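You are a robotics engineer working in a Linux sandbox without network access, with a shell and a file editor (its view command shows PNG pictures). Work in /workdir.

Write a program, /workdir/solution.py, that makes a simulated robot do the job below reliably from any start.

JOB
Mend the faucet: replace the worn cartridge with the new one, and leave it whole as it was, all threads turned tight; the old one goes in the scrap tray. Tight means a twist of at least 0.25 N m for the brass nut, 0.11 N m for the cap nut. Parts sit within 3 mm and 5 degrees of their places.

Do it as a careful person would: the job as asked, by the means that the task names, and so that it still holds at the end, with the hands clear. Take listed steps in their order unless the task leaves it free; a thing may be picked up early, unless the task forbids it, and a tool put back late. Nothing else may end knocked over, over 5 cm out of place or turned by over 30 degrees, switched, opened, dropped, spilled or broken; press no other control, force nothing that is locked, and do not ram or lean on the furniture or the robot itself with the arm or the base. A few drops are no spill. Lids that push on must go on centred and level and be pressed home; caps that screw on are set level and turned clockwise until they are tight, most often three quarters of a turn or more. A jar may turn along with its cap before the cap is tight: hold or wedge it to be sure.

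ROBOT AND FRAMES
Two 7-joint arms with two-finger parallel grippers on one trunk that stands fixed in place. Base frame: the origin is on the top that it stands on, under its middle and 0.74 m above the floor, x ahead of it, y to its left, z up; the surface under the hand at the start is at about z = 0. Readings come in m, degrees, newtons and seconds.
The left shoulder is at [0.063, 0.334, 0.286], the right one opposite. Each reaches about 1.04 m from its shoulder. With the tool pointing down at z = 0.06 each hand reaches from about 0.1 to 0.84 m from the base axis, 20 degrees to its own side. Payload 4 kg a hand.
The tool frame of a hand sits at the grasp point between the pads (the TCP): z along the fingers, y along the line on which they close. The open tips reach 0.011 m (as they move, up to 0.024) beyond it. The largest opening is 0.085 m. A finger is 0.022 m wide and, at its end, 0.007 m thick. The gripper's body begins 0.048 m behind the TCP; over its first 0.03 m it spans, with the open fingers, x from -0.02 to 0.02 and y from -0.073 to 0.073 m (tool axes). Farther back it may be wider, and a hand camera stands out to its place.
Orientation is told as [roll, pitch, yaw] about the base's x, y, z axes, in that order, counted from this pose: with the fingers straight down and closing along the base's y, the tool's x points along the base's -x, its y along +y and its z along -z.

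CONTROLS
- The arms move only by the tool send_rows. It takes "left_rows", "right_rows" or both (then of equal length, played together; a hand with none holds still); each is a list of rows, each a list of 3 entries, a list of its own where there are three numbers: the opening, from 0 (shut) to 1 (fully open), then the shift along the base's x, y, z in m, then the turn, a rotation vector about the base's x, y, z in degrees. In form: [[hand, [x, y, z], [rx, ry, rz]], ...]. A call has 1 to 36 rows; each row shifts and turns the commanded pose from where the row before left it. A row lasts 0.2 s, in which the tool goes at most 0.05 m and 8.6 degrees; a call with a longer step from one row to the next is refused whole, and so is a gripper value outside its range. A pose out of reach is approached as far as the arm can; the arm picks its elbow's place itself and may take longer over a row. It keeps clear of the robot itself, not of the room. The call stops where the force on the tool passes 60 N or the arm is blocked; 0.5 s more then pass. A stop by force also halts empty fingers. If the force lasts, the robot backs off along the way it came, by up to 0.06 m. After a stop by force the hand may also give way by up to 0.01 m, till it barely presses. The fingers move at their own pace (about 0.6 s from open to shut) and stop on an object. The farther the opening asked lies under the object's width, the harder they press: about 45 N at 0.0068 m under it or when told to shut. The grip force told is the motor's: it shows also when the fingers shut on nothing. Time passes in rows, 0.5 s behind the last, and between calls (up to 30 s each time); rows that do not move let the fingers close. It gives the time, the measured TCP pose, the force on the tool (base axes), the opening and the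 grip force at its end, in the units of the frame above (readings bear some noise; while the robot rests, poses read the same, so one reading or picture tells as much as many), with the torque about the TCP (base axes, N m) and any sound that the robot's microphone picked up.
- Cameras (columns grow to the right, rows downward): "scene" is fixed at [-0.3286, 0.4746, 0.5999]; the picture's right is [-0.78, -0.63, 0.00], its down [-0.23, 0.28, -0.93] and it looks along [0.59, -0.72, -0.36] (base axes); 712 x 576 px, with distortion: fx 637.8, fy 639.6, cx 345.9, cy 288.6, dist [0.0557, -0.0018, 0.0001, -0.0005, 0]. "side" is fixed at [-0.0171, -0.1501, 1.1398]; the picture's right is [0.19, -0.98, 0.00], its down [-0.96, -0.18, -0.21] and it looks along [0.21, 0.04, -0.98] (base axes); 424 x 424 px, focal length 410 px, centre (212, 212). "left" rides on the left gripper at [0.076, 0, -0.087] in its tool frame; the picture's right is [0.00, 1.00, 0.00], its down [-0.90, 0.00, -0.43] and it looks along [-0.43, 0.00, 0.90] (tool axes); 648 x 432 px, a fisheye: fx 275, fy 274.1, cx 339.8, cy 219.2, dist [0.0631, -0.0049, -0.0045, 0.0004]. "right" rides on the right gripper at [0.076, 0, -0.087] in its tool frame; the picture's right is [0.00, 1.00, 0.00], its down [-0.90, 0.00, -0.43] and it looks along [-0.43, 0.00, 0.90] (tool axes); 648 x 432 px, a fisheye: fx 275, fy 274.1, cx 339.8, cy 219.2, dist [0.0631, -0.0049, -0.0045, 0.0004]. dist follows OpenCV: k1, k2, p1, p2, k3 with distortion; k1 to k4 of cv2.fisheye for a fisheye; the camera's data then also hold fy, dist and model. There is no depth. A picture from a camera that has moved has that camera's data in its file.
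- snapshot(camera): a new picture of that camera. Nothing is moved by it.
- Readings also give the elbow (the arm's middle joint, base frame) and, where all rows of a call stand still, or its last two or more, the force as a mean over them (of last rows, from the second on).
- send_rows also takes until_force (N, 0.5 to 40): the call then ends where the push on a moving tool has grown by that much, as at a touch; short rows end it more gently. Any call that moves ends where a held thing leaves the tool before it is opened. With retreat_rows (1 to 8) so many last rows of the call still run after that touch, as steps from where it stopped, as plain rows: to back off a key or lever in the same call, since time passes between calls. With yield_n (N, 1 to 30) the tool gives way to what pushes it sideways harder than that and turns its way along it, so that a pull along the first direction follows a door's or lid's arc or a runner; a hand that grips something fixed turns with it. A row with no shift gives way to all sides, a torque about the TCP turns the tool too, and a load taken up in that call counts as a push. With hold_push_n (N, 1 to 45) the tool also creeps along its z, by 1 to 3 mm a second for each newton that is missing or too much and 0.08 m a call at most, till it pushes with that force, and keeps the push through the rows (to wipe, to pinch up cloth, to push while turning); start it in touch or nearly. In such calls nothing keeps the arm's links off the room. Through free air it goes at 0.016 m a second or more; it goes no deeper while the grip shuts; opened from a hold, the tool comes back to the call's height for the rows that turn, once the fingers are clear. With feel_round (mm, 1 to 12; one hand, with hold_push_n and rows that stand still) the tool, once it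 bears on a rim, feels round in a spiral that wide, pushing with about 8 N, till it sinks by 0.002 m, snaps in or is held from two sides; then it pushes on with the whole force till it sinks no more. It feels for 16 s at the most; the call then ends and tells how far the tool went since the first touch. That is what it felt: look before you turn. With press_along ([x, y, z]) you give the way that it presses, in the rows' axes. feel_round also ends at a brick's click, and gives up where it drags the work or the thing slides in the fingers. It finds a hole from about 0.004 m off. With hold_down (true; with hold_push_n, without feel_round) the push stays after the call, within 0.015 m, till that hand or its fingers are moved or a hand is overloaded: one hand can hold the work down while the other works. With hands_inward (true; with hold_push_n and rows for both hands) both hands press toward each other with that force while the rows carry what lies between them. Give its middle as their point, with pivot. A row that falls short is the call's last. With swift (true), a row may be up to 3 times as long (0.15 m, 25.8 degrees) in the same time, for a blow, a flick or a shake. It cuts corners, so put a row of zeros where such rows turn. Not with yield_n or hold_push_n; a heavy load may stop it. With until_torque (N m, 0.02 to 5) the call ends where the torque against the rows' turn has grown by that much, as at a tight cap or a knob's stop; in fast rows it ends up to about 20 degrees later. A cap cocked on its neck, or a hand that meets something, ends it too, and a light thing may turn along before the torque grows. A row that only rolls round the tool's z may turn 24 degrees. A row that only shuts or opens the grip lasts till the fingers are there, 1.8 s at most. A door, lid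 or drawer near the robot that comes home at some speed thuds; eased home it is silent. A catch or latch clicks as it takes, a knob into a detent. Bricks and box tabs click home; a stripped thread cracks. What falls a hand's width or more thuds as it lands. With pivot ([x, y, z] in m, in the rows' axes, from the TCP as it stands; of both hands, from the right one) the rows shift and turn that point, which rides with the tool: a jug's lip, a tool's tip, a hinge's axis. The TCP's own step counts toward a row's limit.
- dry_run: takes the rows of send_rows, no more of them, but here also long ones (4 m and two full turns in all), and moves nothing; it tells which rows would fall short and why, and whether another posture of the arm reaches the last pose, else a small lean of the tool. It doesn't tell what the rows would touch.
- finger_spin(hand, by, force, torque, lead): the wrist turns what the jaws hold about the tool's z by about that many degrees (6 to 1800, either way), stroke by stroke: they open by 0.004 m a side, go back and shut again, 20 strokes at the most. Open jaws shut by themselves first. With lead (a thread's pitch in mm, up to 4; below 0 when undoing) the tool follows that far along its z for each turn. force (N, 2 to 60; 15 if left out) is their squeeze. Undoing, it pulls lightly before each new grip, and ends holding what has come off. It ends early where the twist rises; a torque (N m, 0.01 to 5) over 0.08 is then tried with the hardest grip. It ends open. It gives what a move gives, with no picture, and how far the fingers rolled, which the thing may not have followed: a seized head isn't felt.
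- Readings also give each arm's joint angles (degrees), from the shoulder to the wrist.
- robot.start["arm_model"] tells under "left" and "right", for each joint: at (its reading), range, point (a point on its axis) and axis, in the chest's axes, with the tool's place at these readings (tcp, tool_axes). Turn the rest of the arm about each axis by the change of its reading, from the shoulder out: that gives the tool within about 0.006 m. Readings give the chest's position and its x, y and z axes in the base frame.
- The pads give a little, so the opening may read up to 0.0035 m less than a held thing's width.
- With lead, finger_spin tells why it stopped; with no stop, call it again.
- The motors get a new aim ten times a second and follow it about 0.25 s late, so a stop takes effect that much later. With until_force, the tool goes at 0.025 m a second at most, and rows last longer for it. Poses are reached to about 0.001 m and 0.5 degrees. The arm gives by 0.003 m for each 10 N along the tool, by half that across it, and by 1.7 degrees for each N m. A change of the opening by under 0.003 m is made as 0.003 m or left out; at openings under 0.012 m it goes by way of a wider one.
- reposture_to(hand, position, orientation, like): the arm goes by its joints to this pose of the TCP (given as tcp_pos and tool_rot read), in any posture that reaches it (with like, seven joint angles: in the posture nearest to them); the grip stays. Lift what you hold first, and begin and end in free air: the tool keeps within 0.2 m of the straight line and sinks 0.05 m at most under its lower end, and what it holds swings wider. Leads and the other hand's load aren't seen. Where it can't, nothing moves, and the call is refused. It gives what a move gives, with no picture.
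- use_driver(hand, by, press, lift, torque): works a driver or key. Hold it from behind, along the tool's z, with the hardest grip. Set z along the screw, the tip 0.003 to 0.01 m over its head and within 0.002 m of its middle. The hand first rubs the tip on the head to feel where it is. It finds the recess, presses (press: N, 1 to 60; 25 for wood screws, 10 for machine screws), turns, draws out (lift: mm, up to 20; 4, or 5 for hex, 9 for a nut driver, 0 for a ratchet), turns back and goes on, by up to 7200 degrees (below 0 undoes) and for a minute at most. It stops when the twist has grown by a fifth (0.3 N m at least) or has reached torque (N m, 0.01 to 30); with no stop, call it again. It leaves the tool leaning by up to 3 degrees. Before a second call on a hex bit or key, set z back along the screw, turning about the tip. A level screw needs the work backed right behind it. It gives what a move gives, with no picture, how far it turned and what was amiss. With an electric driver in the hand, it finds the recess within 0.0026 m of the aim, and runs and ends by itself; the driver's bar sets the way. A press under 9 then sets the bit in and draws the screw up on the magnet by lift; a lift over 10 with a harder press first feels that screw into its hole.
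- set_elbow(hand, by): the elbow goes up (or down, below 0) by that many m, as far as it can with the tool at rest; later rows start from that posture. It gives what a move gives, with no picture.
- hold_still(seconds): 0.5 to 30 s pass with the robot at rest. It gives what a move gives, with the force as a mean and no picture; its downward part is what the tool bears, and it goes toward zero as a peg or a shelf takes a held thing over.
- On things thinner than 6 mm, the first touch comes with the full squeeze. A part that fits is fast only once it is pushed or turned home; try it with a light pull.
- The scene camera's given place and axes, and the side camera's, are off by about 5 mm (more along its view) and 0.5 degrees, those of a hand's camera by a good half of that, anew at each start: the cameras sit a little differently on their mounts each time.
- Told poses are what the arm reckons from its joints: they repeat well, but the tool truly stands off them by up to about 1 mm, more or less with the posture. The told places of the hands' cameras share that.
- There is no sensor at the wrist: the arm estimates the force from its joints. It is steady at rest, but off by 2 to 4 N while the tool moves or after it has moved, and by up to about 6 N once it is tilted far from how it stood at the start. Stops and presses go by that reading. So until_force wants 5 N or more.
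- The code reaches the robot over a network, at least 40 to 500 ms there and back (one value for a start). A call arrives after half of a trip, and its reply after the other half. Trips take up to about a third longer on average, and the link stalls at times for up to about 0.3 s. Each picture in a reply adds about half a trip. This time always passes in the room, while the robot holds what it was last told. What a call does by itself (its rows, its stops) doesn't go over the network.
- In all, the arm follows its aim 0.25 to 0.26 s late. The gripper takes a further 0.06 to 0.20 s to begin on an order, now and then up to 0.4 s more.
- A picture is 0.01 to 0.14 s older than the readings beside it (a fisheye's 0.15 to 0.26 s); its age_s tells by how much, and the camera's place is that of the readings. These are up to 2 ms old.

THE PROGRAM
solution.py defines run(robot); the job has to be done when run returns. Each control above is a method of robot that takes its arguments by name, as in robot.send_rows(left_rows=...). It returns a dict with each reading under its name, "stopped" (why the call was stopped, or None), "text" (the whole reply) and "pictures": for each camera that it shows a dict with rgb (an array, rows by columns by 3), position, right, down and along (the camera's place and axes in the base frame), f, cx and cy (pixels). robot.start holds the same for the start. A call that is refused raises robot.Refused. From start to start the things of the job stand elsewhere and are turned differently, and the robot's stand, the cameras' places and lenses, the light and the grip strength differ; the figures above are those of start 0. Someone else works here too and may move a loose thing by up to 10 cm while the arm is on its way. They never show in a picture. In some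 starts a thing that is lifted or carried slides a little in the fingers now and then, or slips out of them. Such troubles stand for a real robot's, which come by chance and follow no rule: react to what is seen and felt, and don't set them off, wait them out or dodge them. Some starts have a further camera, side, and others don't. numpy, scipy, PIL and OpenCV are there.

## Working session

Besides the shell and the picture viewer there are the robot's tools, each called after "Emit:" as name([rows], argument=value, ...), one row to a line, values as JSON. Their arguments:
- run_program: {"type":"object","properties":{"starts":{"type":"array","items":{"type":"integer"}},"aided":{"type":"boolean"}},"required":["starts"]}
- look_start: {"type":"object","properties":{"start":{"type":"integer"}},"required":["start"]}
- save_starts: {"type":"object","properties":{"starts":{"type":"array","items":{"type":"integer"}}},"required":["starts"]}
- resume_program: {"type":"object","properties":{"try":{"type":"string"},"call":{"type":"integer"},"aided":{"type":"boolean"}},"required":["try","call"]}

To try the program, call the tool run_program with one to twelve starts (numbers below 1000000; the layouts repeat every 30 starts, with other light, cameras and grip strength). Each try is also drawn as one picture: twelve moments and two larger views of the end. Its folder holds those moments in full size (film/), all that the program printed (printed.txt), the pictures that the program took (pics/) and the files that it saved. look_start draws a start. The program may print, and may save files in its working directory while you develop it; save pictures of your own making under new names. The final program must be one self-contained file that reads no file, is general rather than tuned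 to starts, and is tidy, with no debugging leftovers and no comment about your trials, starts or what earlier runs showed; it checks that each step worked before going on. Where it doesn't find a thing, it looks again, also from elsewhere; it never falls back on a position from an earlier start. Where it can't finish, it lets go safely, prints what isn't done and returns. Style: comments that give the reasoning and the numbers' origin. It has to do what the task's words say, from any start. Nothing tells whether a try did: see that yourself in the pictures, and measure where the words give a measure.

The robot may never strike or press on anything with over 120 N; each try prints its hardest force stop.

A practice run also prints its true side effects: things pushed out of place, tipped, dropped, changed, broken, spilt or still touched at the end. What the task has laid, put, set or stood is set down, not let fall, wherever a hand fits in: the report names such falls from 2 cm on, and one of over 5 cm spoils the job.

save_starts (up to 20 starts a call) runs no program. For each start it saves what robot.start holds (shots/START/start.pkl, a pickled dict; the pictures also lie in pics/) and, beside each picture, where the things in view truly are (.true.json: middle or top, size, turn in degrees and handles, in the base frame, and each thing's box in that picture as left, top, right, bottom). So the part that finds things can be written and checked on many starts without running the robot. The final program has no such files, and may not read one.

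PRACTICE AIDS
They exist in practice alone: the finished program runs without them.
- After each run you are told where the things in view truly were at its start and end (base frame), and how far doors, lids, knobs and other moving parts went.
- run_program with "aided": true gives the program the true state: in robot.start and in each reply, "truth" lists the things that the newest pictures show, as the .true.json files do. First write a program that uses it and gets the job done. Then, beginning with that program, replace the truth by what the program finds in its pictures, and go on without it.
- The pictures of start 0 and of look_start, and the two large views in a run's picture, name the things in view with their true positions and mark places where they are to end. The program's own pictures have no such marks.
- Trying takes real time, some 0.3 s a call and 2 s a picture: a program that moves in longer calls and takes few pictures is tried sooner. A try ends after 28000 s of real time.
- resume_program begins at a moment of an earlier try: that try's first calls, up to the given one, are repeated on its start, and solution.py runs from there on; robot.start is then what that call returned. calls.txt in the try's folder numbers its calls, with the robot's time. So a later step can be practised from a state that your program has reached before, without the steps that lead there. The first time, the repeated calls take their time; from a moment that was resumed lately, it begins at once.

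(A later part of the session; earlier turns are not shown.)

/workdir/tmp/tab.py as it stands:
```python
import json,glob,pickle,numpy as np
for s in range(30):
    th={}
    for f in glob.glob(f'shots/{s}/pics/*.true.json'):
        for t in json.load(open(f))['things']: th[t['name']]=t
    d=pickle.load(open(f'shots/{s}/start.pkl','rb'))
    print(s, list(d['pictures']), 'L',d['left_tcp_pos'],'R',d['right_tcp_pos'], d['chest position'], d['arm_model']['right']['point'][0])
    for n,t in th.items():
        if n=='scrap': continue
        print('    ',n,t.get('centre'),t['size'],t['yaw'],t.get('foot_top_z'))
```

```bash
cd /workdir; ls; ls dev runs tmp; cat dev/lib0.py; python3 tmp/tab.py
```

```text
dev
pics
runs
shots
solution.py
start0
tmp
dev:
e1.py
e2.py
e3.py
e4.py
e5.py
e6.py
e7.py
lib0.py
mont.py
pr.sh

runs:
003_start7
004_start7
005_start7
006_start7
007_start7
008_start7
009_start2
009_start7

tmp:
a.png
b.png
m_scene.png
m_side_0.png
m_side_15.png
mont.py
mont2.py
tab.py
import numpy as np, cv2, pickle, json, time
from scipy.spatial.transform import Rotation as Rot
R0=np.diag([-1.,1,-1])
def rpy(r,p,y): return Rot.from_euler('xyz',[r,p,y],degrees=True).as_matrix()@R0
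class Arm:
    def __init__(s,robot,hand):
        s.r=robot; s.h=hand; s.last=robot.start; s.op=min(1,robot.start[hand+'_opening']/0.085); s.n=0; s.log=[]
    @property
    def p(s): return np.array(s.last[s.h+'_tcp_pos'])
    @property
    def R(s): return rpy(*s.last[s.h+'_tool_rot'])
    def show(s,tag=''):
        l=s.last;h=s.h
        print(tag,'t',l['t'],'p',l[h+'_tcp_pos'],'rot',l[h+'_tool_rot'],'F',l[h+'_wrist_force'],'T',l[h+'_torque'],'op',l[h+'_opening'],'g',l[h+'_grasp_force'],'j',l[h+'_joint angles'],'stop',l['stopped'],'pics',list(l.get('pictures',{})))
    def rows(s,rows,tag='',**k):
        s.last=s.r.send_rows(**{s.h+'_rows':rows},**k); s.show(tag); return s.last
    def go(s,p=None,R=None,op=None,step=0.04,rs=8,tag='',**k):
        if op is not None: s.op=op
        dp=np.zeros(3) if p is None else np.array(p)-s.p
        rv=np.zeros(3) if R is None else Rot.from_matrix(R@s.R.T).as_rotvec(degrees=True)
        n=int(max(1,np.ceil(np.linalg.norm(dp)/step),np.ceil(np.linalg.norm(rv)/rs)))
        row=[s.op,(dp/n).tolist(),(rv/n).tolist()]
        while n>0:
            m=min(n,36); s.rows([row]*m,tag,**k); n-=m
        return s.last
    def snap(s,name,cam=None):
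        r=s.r.snapshot(camera=cam or s.h)
        pic=r['pictures'][cam or s.h]
        pickle.dump({'pic':pic,'tcp':s.p,'R':s.R,'truth':r.get('truth')},open(name+'.pkl','wb'))
        cv2.imwrite(name+'.png',pic['rgb'][...,::-1])
        return pic
def truth(d,name):
    t=d['truth']
    if isinstance(t,dict): t=t.get('things',t)
    for x in t:
        if x['name']==name: return x
def _rep(s,p,ypr,like=None,tag='rep'):
    k={} if like is None else {'like':like}
    s.last=s.r.reposture_to(hand=s.h,position=list(p),orientation=list(ypr),**k); s.show(tag); s.extra()
def _extra(s):
    for ln in s.last['text'].split('\n'):
        k=ln.split(':')[0]
        if k=='t' or k.startswith('left_') or k.startswith('right_') or k.startswith('chest'): continue
        print('     |',ln)
def _spin(s,tag='spin',**k):
    s.last=s.r.finger_spin(hand=s.h,**k); s.show(tag); s.extra(); s.op=s.last[s.h+'_opening']/0.085
def _grip(s,w,tag='grip'):
    s.op=max(0,min(1,w/0.085)); s.rows([[s.op,[0,0,0],[0,0,0]]],tag); s.extra()
def _still(s,t=0.5,tag='still'):
    s.last=s.r.hold_still(seconds=t); s.show(tag)
def _show(s,tag=''):
    l=s.last;h=s.h
    print(tag,'t',l['t'],'p',l[h+'_tcp_pos'],'r',l[h+'_tool_rot'],'F',l[h+'_wrist_force'],'T',l[h+'_torque'],'op',l[h+'_opening'],'g',l[h+'_grasp_force'],'j7',l[h+'_joint angles'][-1],l['stopped'] or '')
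def _tr(s):
    for t in s.last.get('truth') or []:
        if t['name'] not in ('leaflet','scrap','scrap tray','supply hose carton'): print('     T',t['name'],t.get('centre'),t['size'],t['yaw'],t.get('tilt'),t.get('foot_top_z'))
def _snap(s,name,cam=None):
    r=s.r.snapshot(camera=cam or s.h)
    pic=r['pictures'][cam or s.h]
    pickle.dump({'pic':pic,'tcp':s.p,'R':s.R,'truth':r.get('truth'),'op':s.last[s.h+'_opening']},open(name+'.pkl','wb'))
    cv2.imwrite(name+'.png',pic['rgb'][...,::-1])
    s.last=dict(s.last,truth=r.get('truth')); s.tr()
    return pic
Arm.rep=_rep;Arm.extra=_extra;Arm.spin=_spin;Arm.grip=_grip;Arm.still=_still;Arm.show=_show;Arm.tr=_tr;Arm.snap=_snap
0 ['scene', 'right', 'left', 'side'] L [0.46, -0.0124, 0.3884] R [0.3565, -0.5506, 0.4046] [0.0001, 0.0, 0.2859] [0.06, -0.33, -0.1283]
     new cartridge [0.089, -0.229, 0.05] [0.035, 0.035, 0.1] 107.0 [0.0, 0.1]
     trim dome [0.275, -0.2, 0.145] [0.055, 0.055, 0.032] -90.0 [0.129, 0.161]
     faucet lever [0.275, -0.162, 0.176] [0.115, 0.04, 0.026] -90.0 [0.163, 0.189]
     cap nut [0.275, -0.2, 0.197] [0.027, 0.027, 0.015] -90.0 [0.189, 0.204]
     leaflet [0.554, -0.003, 0.133] [0.42, 0.193, 0.265] -79.0 [0.0, 0.265]
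     scrap tray [0.376, -0.348, 0.016] [0.13, 0.11, 0.032] -123.0 [0.0, 0.032]
1 ['scene', 'right', 'left', 'side'] L [0.4017, 0.5237, 0.4053] R [0.3728, 0.0457, 0.3366] [-0.0, 0.0001, 0.2859] [0.06, -0.33, -0.1283]
     new cartridge [0.226, 0.006, 0.05] [0.035, 0.035, 0.1] 70.0 [0.0, 0.1]
     trim dome [0.275, 0.15, 0.145] [0.055, 0.055, 0.032] -90.0 [0.129, 0.161]
     faucet lever [0.275, 0.188, 0.176] [0.115, 0.04, 0.026] -90.0 [0.163, 0.189]
     cap nut [0.275, 0.15, 0.197] [0.027, 0.027, 0.015] -90.0 [0.189, 0.204]
     leaflet [0.562, 0.374, 0.133] [0.42, 0.193, 0.265] -91.0 [0.0, 0.265]
     supply hose carton [0.65, -0.12, 0.038] [0.3, 0.13, 0.075] -85.0 [0.0, 0.075]
2 ['scene', 'right', 'left', 'side'] L [0.3753, 0.0284, 0.4571] R [0.2934, -0.2349, 0.4174] [-0.0, -0.0002, 0.2857] [0.06, -0.33, -0.1283]
     new cartridge [0.457, -0.095, 0.05] [0.035, 0.035, 0.1] 6.0 [0.0, 0.1]
     trim dome [0.325, -0.1, 0.145] [0.055, 0.055, 0.032] -90.0 [0.129, 0.161]
     faucet lever [0.325, -0.062, 0.176] [0.115, 0.04, 0.026] -90.0 [0.163, 0.189]
     cap nut [0.325, -0.1, 0.197] [0.027, 0.027, 0.015] -90.0 [0.189, 0.204]
     scrap tray [0.357, -0.332, 0.016] [0.13, 0.11, 0.032] -91.0 [0.0, 0.032]
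3 ['scene', 'right', 'left', 'side'] L [0.4584, -0.0267, 0.4036] R [0.4107, -0.5191, 0.3879] [-0.0001, -0.0001, 0.2858] [0.06, -0.33, -0.1283]
     new cartridge [0.166, -0.375, 0.05] [0.035, 0.035, 0.1] 156.0 [0.0, 0.1]
     trim dome [0.225, -0.15, 0.145] [0.055, 0.055, 0.032] -90.0 [0.129, 0.161]
     faucet lever [0.225, -0.112, 0.176] [0.115, 0.04, 0.026] -90.0 [0.163, 0.189]
     cap nut [0.225, -0.15, 0.197] [0.027, 0.027, 0.015] -90.0 [0.189, 0.204]
     leaflet [0.533, 0.112, 0.133] [0.42, 0.193, 0.265] -101.0 [0.0, 0.265]
     supply hose carton [0.6, -0.42, 0.038] [0.3, 0.13, 0.075] -85.0 [0.0, 0.075]
     scrap tray [0.402, -0.3, 0.016] [0.13, 0.11, 0.032] -86.0 [0.0, 0.032]
4 ['scene', 'right', 'left', 'side'] L [0.4597, -0.0205, 0.3935] R [0.4177, -0.4669, 0.3805] [0.0, 0.0002, 0.2858] [0.06, -0.33, -0.1283]
     new cartridge [0.225, -0.363, 0.05] [0.035, 0.035, 0.1] 159.0 [0.0, 0.1]
     trim dome [0.175, -0.2, 0.145] [0.055, 0.055, 0.032] -90.0 [0.129, 0.161]
     faucet lever [0.175, -0.162, 0.176] [0.115, 0.04, 0.026] -90.0 [0.163, 0.189]
     cap nut [0.175, -0.2, 0.197] [0.027, 0.027, 0.015] -90.0 [0.189, 0.204]
     leaflet [0.44, -0.025, 0.133] [0.42, 0.193, 0.265] -105.0 [0.0, 0.265]
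     supply hose carton [0.55, -0.47, 0.038] [0.3, 0.13, 0.075] -85.0 [0.0, 0.075]
     scrap tray [0.341, -0.416, 0.016] [0.13, 0.11, 0.032] -116.0 [0.0, 0.032]
5 ['scene', 'right', 'left', 'side'] L [0.3638, 0.2819, 0.3705] R [0.3685, -0.075, 0.3861] [-0.0, 0.0, 0.2858] [0.06, -0.33, -0.1283]
     new cartridge [0.283, -0.001, 0.05] [0.035, 0.035, 0.1] 162.0 [0.0, 0.1]
     trim dome [0.325, 0.1, 0.145] [0.055, 0.055, 0.032] -90.0 [0.129, 0.161]
     faucet lever [0.325, 0.138, 0.176] [0.115, 0.04, 0.026] -90.0 [0.163, 0.189]
     cap nut [0.325, 0.1, 0.197] [0.027, 0.027, 0.015] -90.0 [0.189, 0.204]
     leaflet [0.628, 0.248, 0.133] [0.42, 0.193, 0.265] -85.0 [0.0, 0.265]
     scrap tray [0.326, -0.153, 0.016] [0.13, 0.11, 0.032] -79.0 [0.0, 0.032]
6 ['scene', 'right', 'left', 'side'] L [0.3737, -0.0398, 0.452] R [0.3681, -0.5075, 0.4001] [-0.0001, -0.0001, 0.2858] [0.06, -0.33, -0.1283]
     new cartridge [0.139, -0.232, 0.05] [0.035, 0.035, 0.1] -20.0 [0.0, 0.1]
     trim dome [0.225, -0.1, 0.145] [0.055, 0.055, 0.032] -90.0 [0.129, 0.161]
     faucet lever [0.225, -0.062, 0.176] [0.115, 0.04, 0.026] -90.0 [0.163, 0.189]
     cap nut [0.225, -0.1, 0.197] [0.027, 0.027, 0.015] -90.0 [0.189, 0.204]
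     leaflet [0.5, 0.184, 0.133] [0.42, 0.193, 0.265] -98.0 [0.0, 0.265]
7 ['scene', 'right', 'left', 'side'] L [0.4582, 0.0362, 0.3636] R [0.322, -0.328, 0.3971] [0.0, -0.0, 0.2855] [0.06, -0.33, -0.1283]
     new cartridge [0.217, -0.103, 0.05] [0.035, 0.035, 0.1] 168.0 [0.0, 0.1]
     trim dome [0.325, -0.1, 0.145] [0.055, 0.055, 0.032] -90.0 [0.129, 0.161]
     faucet lever [0.325, -0.062, 0.176] [0.115, 0.04, 0.026] -90.0 [0.163, 0.189]
     cap nut [0.325, -0.1, 0.197] [0.027, 0.027, 0.015] -90.0 [0.189, 0.204]
     leaflet [0.62, 0.212, 0.133] [0.42, 0.193, 0.265] -90.0 [0.0, 0.265]
     scrap tray [0.319, -0.324, 0.016] [0.13, 0.11, 0.032] -156.0 [0.0, 0.032]
8 ['scene', 'right', 'left', 'side'] L [0.3704, -0.0659, 0.4002] R [0.3747, -0.503, 0.4119] [0.0001, 0.0, 0.2857] [0.06, -0.33, -0.1283]
     new cartridge [0.404, -0.218, 0.05] [0.035, 0.035, 0.1] 168.0 [0.0, 0.1]
     trim dome [0.275, -0.25, 0.145] [0.055, 0.055, 0.032] -90.0 [0.129, 0.161]
     faucet lever [0.275, -0.212, 0.176] [0.115, 0.04, 0.026] -90.0 [0.163, 0.189]
     cap nut [0.275, -0.25, 0.197] [0.027, 0.027, 0.015] -90.0 [0.189, 0.204]
     leaflet [0.546, 0.057, 0.133] [0.42, 0.193, 0.265] -92.0 [0.0, 0.265]
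     scrap tray [0.296, -0.548, 0.016] [0.13, 0.11, 0.032] -65.0 [0.0, 0.032]
9 ['scene', 'right', 'left', 'side'] L [0.4575, -0.0402, 0.4208] R [0.3599, -0.4072, 0.4309] [-0.0, -0.0, 0.2858] [0.06, -0.33, -0.1283]
     new cartridge [0.261, -0.366, 0.05] [0.035, 0.035, 0.1] 79.0 [0.0, 0.1]
     trim dome [0.275, -0.25, 0.145] [0.055, 0.055, 0.032] -90.0 [0.129, 0.161]
     faucet lever [0.275, -0.212, 0.176] [0.115, 0.04, 0.026] -90.0 [0.163, 0.189]
     cap nut [0.275, -0.25, 0.197] [0.027, 0.027, 0.015] -90.0 [0.189, 0.204]
     leaflet [0.544, -0.034, 0.133] [0.42, 0.193, 0.265] -86.0 [0.0, 0.265]
     scrap tray [0.316, -0.524, 0.016] [0.13, 0.11, 0.032] -87.0 [0.0, 0.032]
10 ['scene', 'right', 'left', 'side'] L [0.3739, -0.0438, 0.4672] R [0.2956, -0.4561, 0.4493] [0.0001, 0.0001, 0.286] [0.06, -0.33, -0.1283]
     new cartridge [0.052, -0.16, 0.05] [0.035, 0.035, 0.1] 26.0 [0.0, 0.1]
     trim dome [0.225, -0.2, 0.145] [0.055, 0.055, 0.032] -90.0 [0.129, 0.161]
     faucet lever [0.225, -0.162, 0.176] [0.115, 0.04, 0.026] -90.0 [0.163, 0.189]
     cap nut [0.225, -0.2, 0.197] [0.027, 0.027, 0.015] -90.0 [0.189, 0.204]
     leaflet [0.472, 0.064, 0.133] [0.42, 0.193, 0.265] -72.0 [0.0, 0.265]
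     scrap tray [0.265, -0.392, 0.016] [0.13, 0.11, 0.032] -36.0 [0.0, 0.032]
11 ['scene', 'right', 'left', 'side'] L [0.3478, 0.1439, 0.4381] R [0.3354, -0.1711, 0.4526] [0.0001, -0.0001, 0.2858] [0.06, -0.33, -0.1283]
     new cartridge [0.413, -0.01, 0.05] [0.035, 0.035, 0.1] -175.0 [0.0, 0.1]
     trim dome [0.325, 0.0, 0.145] [0.055, 0.055, 0.032] -90.0 [0.129, 0.161]
     faucet lever [0.325, 0.038, 0.176] [0.115, 0.04, 0.026] -90.0 [0.163, 0.189]
     cap nut [0.325, 0.0, 0.197] [0.027, 0.027, 0.015] -90.0 [0.189, 0.204]
12 ['scene', 'right', 'left', 'side'] L [0.3747, 0.2663, 0.3971] R [0.3594, -0.1112, 0.3612] [-0.0002, -0.0002, 0.2858] [0.06, -0.33, -0.1283]
     new cartridge [0.207, 0.079, 0.05] [0.035, 0.035, 0.1] -161.0 [0.0, 0.1]
     trim dome [0.325, 0.1, 0.145] [0.055, 0.055, 0.032] -90.0 [0.129, 0.161]
     faucet lever [0.325, 0.138, 0.176] [0.115, 0.04, 0.026] -90.0 [0.163, 0.189]
     cap nut [0.325, 0.1, 0.197] [0.027, 0.027, 0.015] -90.0 [0.189, 0.204]
     scrap tray [0.267, -0.193, 0.016] [0.13, 0.11, 0.032] -96.0 [0.0, 0.032]
13 ['scene', 'right', 'left', 'side'] L [0.4203, 0.1874, 0.3635] R [0.3516, -0.134, 0.4524] [-0.0, 0.0, 0.2858] [0.06, -0.33, -0.1283]
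     new cartridge [0.21, -0.087, 0.05] [0.035, 0.035, 0.1] 109.0 [0.0, 0.1]
     trim dome [0.275, 0.05, 0.145] [0.055, 0.055, 0.032] -90.0 [0.129, 0.161]
     faucet lever [0.275, 0.088, 0.176] [0.115, 0.04, 0.026] -90.0 [0.163, 0.189]
     cap nut [0.275, 0.05, 0.197] [0.027, 0.027, 0.015] -90.0 [0.189, 0.204]
     leaflet [0.592, 0.222, 0.133] [0.42, 0.193, 0.265] -104.0 [0.0, 0.265]
14 ['scene', 'right', 'left', 'side'] L [0.456, -0.059, 0.3739] R [0.359, -0.5165, 0.3953] [-0.0001, 0.0002, 0.2858] [0.06, -0.33, -0.1283]
     new cartridge [0.367, -0.211, 0.05] [0.035, 0.035, 0.1] -103.0 [0.0, 0.1]
     trim dome [0.225, -0.2, 0.145] [0.055, 0.055, 0.032] -90.0 [0.129, 0.161]
     faucet lever [0.225, -0.162, 0.176] [0.115, 0.04, 0.026] -90.0 [0.163, 0.189]
     cap nut [0.225, -0.2, 0.197] [0.027, 0.027, 0.015] -90.0 [0.189, 0.204]
     leaflet [0.504, 0.181, 0.133] [0.42, 0.193, 0.265] -104.0 [0.0, 0.265]
     scrap tray [0.407, -0.397, 0.016] [0.13, 0.11, 0.032] -77.0 [0.0, 0.032]
     supply hose carton [0.6, -0.47, 0.038] [0.3, 0.13, 0.075] -85.0 [0.0, 0.075]
15 ['scene', 'right', 'left', 'side'] L [0.2861, 0.2445, 0.4613] R [0.3763, -0.0073, 0.4074] [-0.0, -0.0001, 0.2857] [0.06, -0.33, -0.1283]
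     new cartridge [0.122, 0.047, 0.05] [0.035, 0.035, 0.1] -25.0 [0.0, 0.1]
     trim dome [0.275, 0.15, 0.145] [0.055, 0.055, 0.032] -90.0 [0.129, 0.161]
     faucet lever [0.275, 0.188, 0.176] [0.115, 0.04, 0.026] -90.0 [0.163, 0.189]
     cap nut [0.275, 0.15, 0.197] [0.027, 0.027, 0.015] -90.0 [0.189, 0.204]
     scrap tray [0.333, -0.143, 0.016] [0.13, 0.11, 0.032] -100.0 [0.0, 0.032]
16 ['scene', 'right', 'left', 'side'] L [0.4597, -0.006, 0.3882] R [0.3283, -0.3229, 0.3779] [0.0, -0.0, 0.2858] [0.06, -0.33, -0.1283]
     new cartridge [0.169, -0.16, 0.05] [0.035, 0.035, 0.1] 118.0 [0.0, 0.1]
     trim dome [0.225, -0.05, 0.145] [0.055, 0.055, 0.032] -90.0 [0.129, 0.161]
     faucet lever [0.225, -0.012, 0.176] [0.115, 0.04, 0.026] -90.0 [0.163, 0.189]
     cap nut [0.225, -0.05, 0.197] [0.027, 0.027, 0.015] -90.0 [0.189, 0.204]
     scrap tray [0.301, -0.235, 0.016] [0.13, 0.11, 0.032] -59.0 [0.0, 0.032]
     leaflet [0.477, 0.281, 0.133] [0.42, 0.193, 0.265] -93.0 [0.0, 0.265]
     supply hose carton [0.6, -0.32, 0.038] [0.3, 0.13, 0.075] -85.0 [0.0, 0.075]
17 ['scene', 'right', 'left', 'side'] L [0.3737, -0.043, 0.4666] R [0.4282, -0.4585, 0.3982] [0.0001, 0.0001, 0.286] [0.06, -0.33, -0.1283]
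     new cartridge [0.28, -0.317, 0.05] [0.035, 0.035, 0.1] -168.0 [0.0, 0.1]
     trim dome [0.325, -0.1, 0.145] [0.055, 0.055, 0.032] -90.0 [0.129, 0.161]
     faucet lever [0.325, -0.062, 0.176] [0.115, 0.04, 0.026] -90.0 [0.163, 0.189]
     cap nut [0.325, -0.1, 0.197] [0.027, 0.027, 0.015] -90.0 [0.189, 0.204]
     scrap tray [0.5, -0.31, 0.016] [0.13, 0.11, 0.032] -61.0 [0.0, 0.032]
18 ['scene', 'right', 'left', 'side'] L [0.3727, 0.0458, 0.4448] R [0.3547, -0.2928, 0.3979] [-0.0002, 0.0001, 0.2859] [0.06, -0.33, -0.1283]
     new cartridge [0.414, -0.077, 0.05] [0.035, 0.035, 0.1] 104.0 [0.0, 0.1]
     trim dome [0.275, -0.05, 0.145] [0.055, 0.055, 0.032] -90.0 [0.129, 0.161]
     faucet lever [0.275, -0.012, 0.176] [0.115, 0.04, 0.026] -90.0 [0.163, 0.189]
     cap nut [0.275, -0.05, 0.197] [0.027, 0.027, 0.015] -90.0 [0.189, 0.204]
     scrap tray [0.232, -0.322, 0.016] [0.13, 0.11, 0.032] -102.0 [0.0, 0.032]
19 ['scene', 'right', 'left', 'side'] L [0.3958, 0.2337, 0.3705] R [0.3629, -0.099, 0.4046] [0.0, -0.0001, 0.2858] [0.06, -0.33, -0.1283]
     new cartridge [0.175, 0.028, 0.05] [0.035, 0.035, 0.1] -162.0 [0.0, 0.1]
     trim dome [0.325, 0.1, 0.145] [0.055, 0.055, 0.032] -90.0 [0.129, 0.161]
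     faucet lever [0.325, 0.138, 0.176] [0.115, 0.04, 0.026] -90.0 [0.163, 0.189]
     cap nut [0.325, 0.1, 0.197] [0.027, 0.027, 0.015] -90.0 [0.189, 0.204]
     scrap tray [0.473, -0.135, 0.016] [0.13, 0.11, 0.032] -109.0 [0.0, 0.032]
20 ['scene', 'right', 'left', 'side'] L [0.3232, 0.1927, 0.3774] R [0.3656, -0.0876, 0.3574] [0.0001, 0.0001, 0.2858] [0.06, -0.33, -0.1283]
     new cartridge [0.199, 0.061, 0.05] [0.035, 0.035, 0.1] -113.0 [0.0, 0.1]
     trim dome [0.325, 0.1, 0.145] [0.055, 0.055, 0.032] -90.0 [0.129, 0.161]
     faucet lever [0.325, 0.138, 0.176] [0.115, 0.04, 0.026] -90.0 [0.163, 0.189]
     cap nut [0.325, 0.1, 0.197] [0.027, 0.027, 0.015] -90.0 [0.189, 0.204]
     scrap tray [0.423, -0.137, 0.016] [0.13, 0.11, 0.032] -80.0 [0.0, 0.032]
     leaflet [0.644, 0.282, 0.133] [0.42, 0.193, 0.265] -74.0 [0.0, 0.265]
21 ['scene', 'right', 'left', 'side'] L [0.3899, 0.2424, 0.3577] R [0.3636, -0.096, 0.4237] [0.0001, 0.0001, 0.2858] [0.06, -0.33, -0.1283]
     new cartridge [0.174, -0.051, 0.05] [0.035, 0.035, 0.1] 8.0 [0.0, 0.1]
     trim dome [0.275, 0.05, 0.145] [0.055, 0.055, 0.032] -90.0 [0.129, 0.161]
     faucet lever [0.275, 0.088, 0.176] [0.115, 0.04, 0.026] -90.0 [0.163, 0.189]
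     cap nut [0.275, 0.05, 0.197] [0.027, 0.027, 0.015] -90.0 [0.189, 0.204]
     leaflet [0.543, 0.303, 0.133] [0.42, 0.193, 0.265] -82.0 [0.0, 0.265]
     scrap tray [0.4, -0.104, 0.016] [0.13, 0.11, 0.032] -78.0 [0.0, 0.032]
22 ['scene', 'right', 'left', 'side'] L [0.3344, 0.1719, 0.4285] R [0.3483, -0.1423, 0.4035] [0.0001, -0.0001, 0.2856] [0.06, -0.33, -0.1283]
     new cartridge [0.055, -0.111, 0.05] [0.035, 0.035, 0.1] 178.0 [0.0, 0.1]
     trim dome [0.275, 0.05, 0.145] [0.055, 0.055, 0.032] -90.0 [0.129, 0.161]
     faucet lever [0.275, 0.088, 0.176] [0.115, 0.04, 0.026] -90.0 [0.163, 0.189]
     cap nut [0.275, 0.05, 0.197] [0.027, 0.027, 0.015] -90.0 [0.189, 0.204]
     scrap tray [0.423, -0.043, 0.016] [0.13, 0.11, 0.032] 173.0 [0.0, 0.032]
23 ['scene', 'right', 'left', 'side'] L [0.3761, 0.0017, 0.4648] R [0.3579, -0.2888, 0.4048] [-0.0001, 0.0002, 0.286] [0.06, -0.33, -0.1283]
     new cartridge [0.267, -0.173, 0.05] [0.035, 0.035, 0.1] -94.0 [0.0, 0.1]
     trim dome [0.275, -0.05, 0.145] [0.055, 0.055, 0.032] -90.0 [0.129, 0.161]
     faucet lever [0.275, -0.012, 0.176] [0.115, 0.04, 0.026] -90.0 [0.163, 0.189]
     cap nut [0.275, -0.05, 0.197] [0.027, 0.027, 0.015] -90.0 [0.189, 0.204]
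     scrap tray [0.328, -0.302, 0.016] [0.13, 0.11, 0.032] -96.0 [0.0, 0.032]
     leaflet [0.512, 0.096, 0.133] [0.42, 0.193, 0.265] -99.0 [0.0, 0.265]
24 ['scene', 'right', 'left', 'side'] L [0.4589, -0.03, 0.4233] R [0.3466, -0.419, 0.4646] [-0.0, 0.0001, 0.2856] [0.06, -0.33, -0.1283]
     new cartridge [0.124, -0.071, 0.05] [0.035, 0.035, 0.1] 59.0 [0.0, 0.1]
     trim dome [0.275, -0.1, 0.145] [0.055, 0.055, 0.032] -90.0 [0.129, 0.161]
     faucet lever [0.275, -0.062, 0.176] [0.115, 0.04, 0.026] -90.0 [0.163, 0.189]
     cap nut [0.275, -0.1, 0.197] [0.027, 0.027, 0.015] -90.0 [0.189, 0.204]
     leaflet [0.56, 0.165, 0.133] [0.42, 0.193, 0.265] -71.0 [0.0, 0.265]
25 ['scene', 'right', 'left', 'side'] L [0.3314, 0.1778, 0.4635] R [0.3573, -0.1172, 0.4386] [-0.0001, -0.0, 0.2858] [0.06, -0.33, -0.1283]
     new cartridge [0.216, -0.129, 0.05] [0.035, 0.035, 0.1] 89.0 [0.0, 0.1]
     trim dome [0.325, 0.1, 0.145] [0.055, 0.055, 0.032] -90.0 [0.129, 0.161]
     faucet lever [0.325, 0.138, 0.176] [0.115, 0.04, 0.026] -90.0 [0.163, 0.189]
     cap nut [0.325, 0.1, 0.197] [0.027, 0.027, 0.015] -90.0 [0.189, 0.204]
     scrap tray [0.468, -0.078, 0.016] [0.13, 0.11, 0.032] -57.0 [0.0, 0.032]
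26 ['scene', 'right', 'left', 'side'] L [0.4589, -0.0313, 0.4075] R [0.2546, -0.2771, 0.4656] [0.0001, 0.0002, 0.286] [0.06, -0.33, -0.1283]
     new cartridge [0.215, -0.468, 0.05] [0.035, 0.035, 0.1] -32.0 [0.0, 0.1]
     trim dome [0.275, -0.2, 0.145] [0.055, 0.055, 0.032] -90.0 [0.129, 0.161]
     faucet lever [0.275, -0.162, 0.176] [0.115, 0.04, 0.026] -90.0 [0.163, 0.189]
     cap nut [0.275, -0.2, 0.197] [0.027, 0.027, 0.015] -90.0 [0.189, 0.204]
     leaflet [0.615, 0.121, 0.133] [0.42, 0.193, 0.265] -96.0 [0.0, 0.265]
27 ['scene', 'right', 'left', 'side'] L [0.4592, -0.02, 0.3659] R [0.4031, -0.4404, 0.423] [0.0001, -0.0001, 0.2859] [0.06, -0.33, -0.1283]
     new cartridge [0.187, -0.27, 0.05] [0.035, 0.035, 0.1] -40.0 [0.0, 0.1]
     trim dome [0.225, -0.1, 0.145] [0.055, 0.055, 0.032] -90.0 [0.129, 0.161]
     faucet lever [0.225, -0.062, 0.176] [0.115, 0.04, 0.026] -90.0 [0.163, 0.189]
     cap nut [0.225, -0.1, 0.197] [0.027, 0.027, 0.015] -90.0 [0.189, 0.204]
     leaflet [0.493, 0.278, 0.133] [0.42, 0.193, 0.265] -104.0 [0.0, 0.265]
     supply hose carton [0.6, -0.37, 0.038] [0.3, 0.13, 0.075] -85.0 [0.0, 0.075]
28 ['scene', 'right', 'left', 'side'] L [0.2737, 0.2579, 0.461] R [0.376, -0.0241, 0.3363] [-0.0001, -0.0001, 0.2858] [0.06, -0.33, -0.1283]
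     new cartridge [0.201, 0.136, 0.05] [0.035, 0.035, 0.1] 82.0 [0.0, 0.1]
     trim dome [0.325, 0.1, 0.145] [0.055, 0.055, 0.032] -90.0 [0.129, 0.161]
     faucet lever [0.325, 0.138, 0.176] [0.115, 0.04, 0.026] -90.0 [0.163, 0.189]
     cap nut [0.325, 0.1, 0.197] [0.027, 0.027, 0.015] -90.0 [0.189, 0.204]
     scrap tray [0.234, -0.07, 0.016] [0.13, 0.11, 0.032] 81.0 [0.0, 0.032]
29 ['scene', 'right', 'left', 'side'] L [0.3294, 0.1814, 0.4128] R [0.3639, -0.096, 0.3941] [0.0001, 0.0001, 0.2858] [0.06, -0.33, -0.1283]
     new cartridge [0.407, -0.011, 0.05] [0.035, 0.035, 0.1] 73.0 [0.0, 0.1]
     trim dome [0.325, 0.1, 0.145] [0.055, 0.055, 0.032] -90.0 [0.129, 0.161]
     faucet lever [0.325, 0.138, 0.176] [0.115, 0.04, 0.026] -90.0 [0.163, 0.189]
     cap nut [0.325, 0.1, 0.197] [0.027, 0.027, 0.015] -90.0 [0.189, 0.204]
     scrap tray [0.208, -0.132, 0.016] [0.13, 0.11, 0.032] 86.0 [0.0, 0.032]
     leaflet [0.621, 0.265, 0.133] [0.42, 0.193, 0.265] -85.0 [0.0, 0.265]
```

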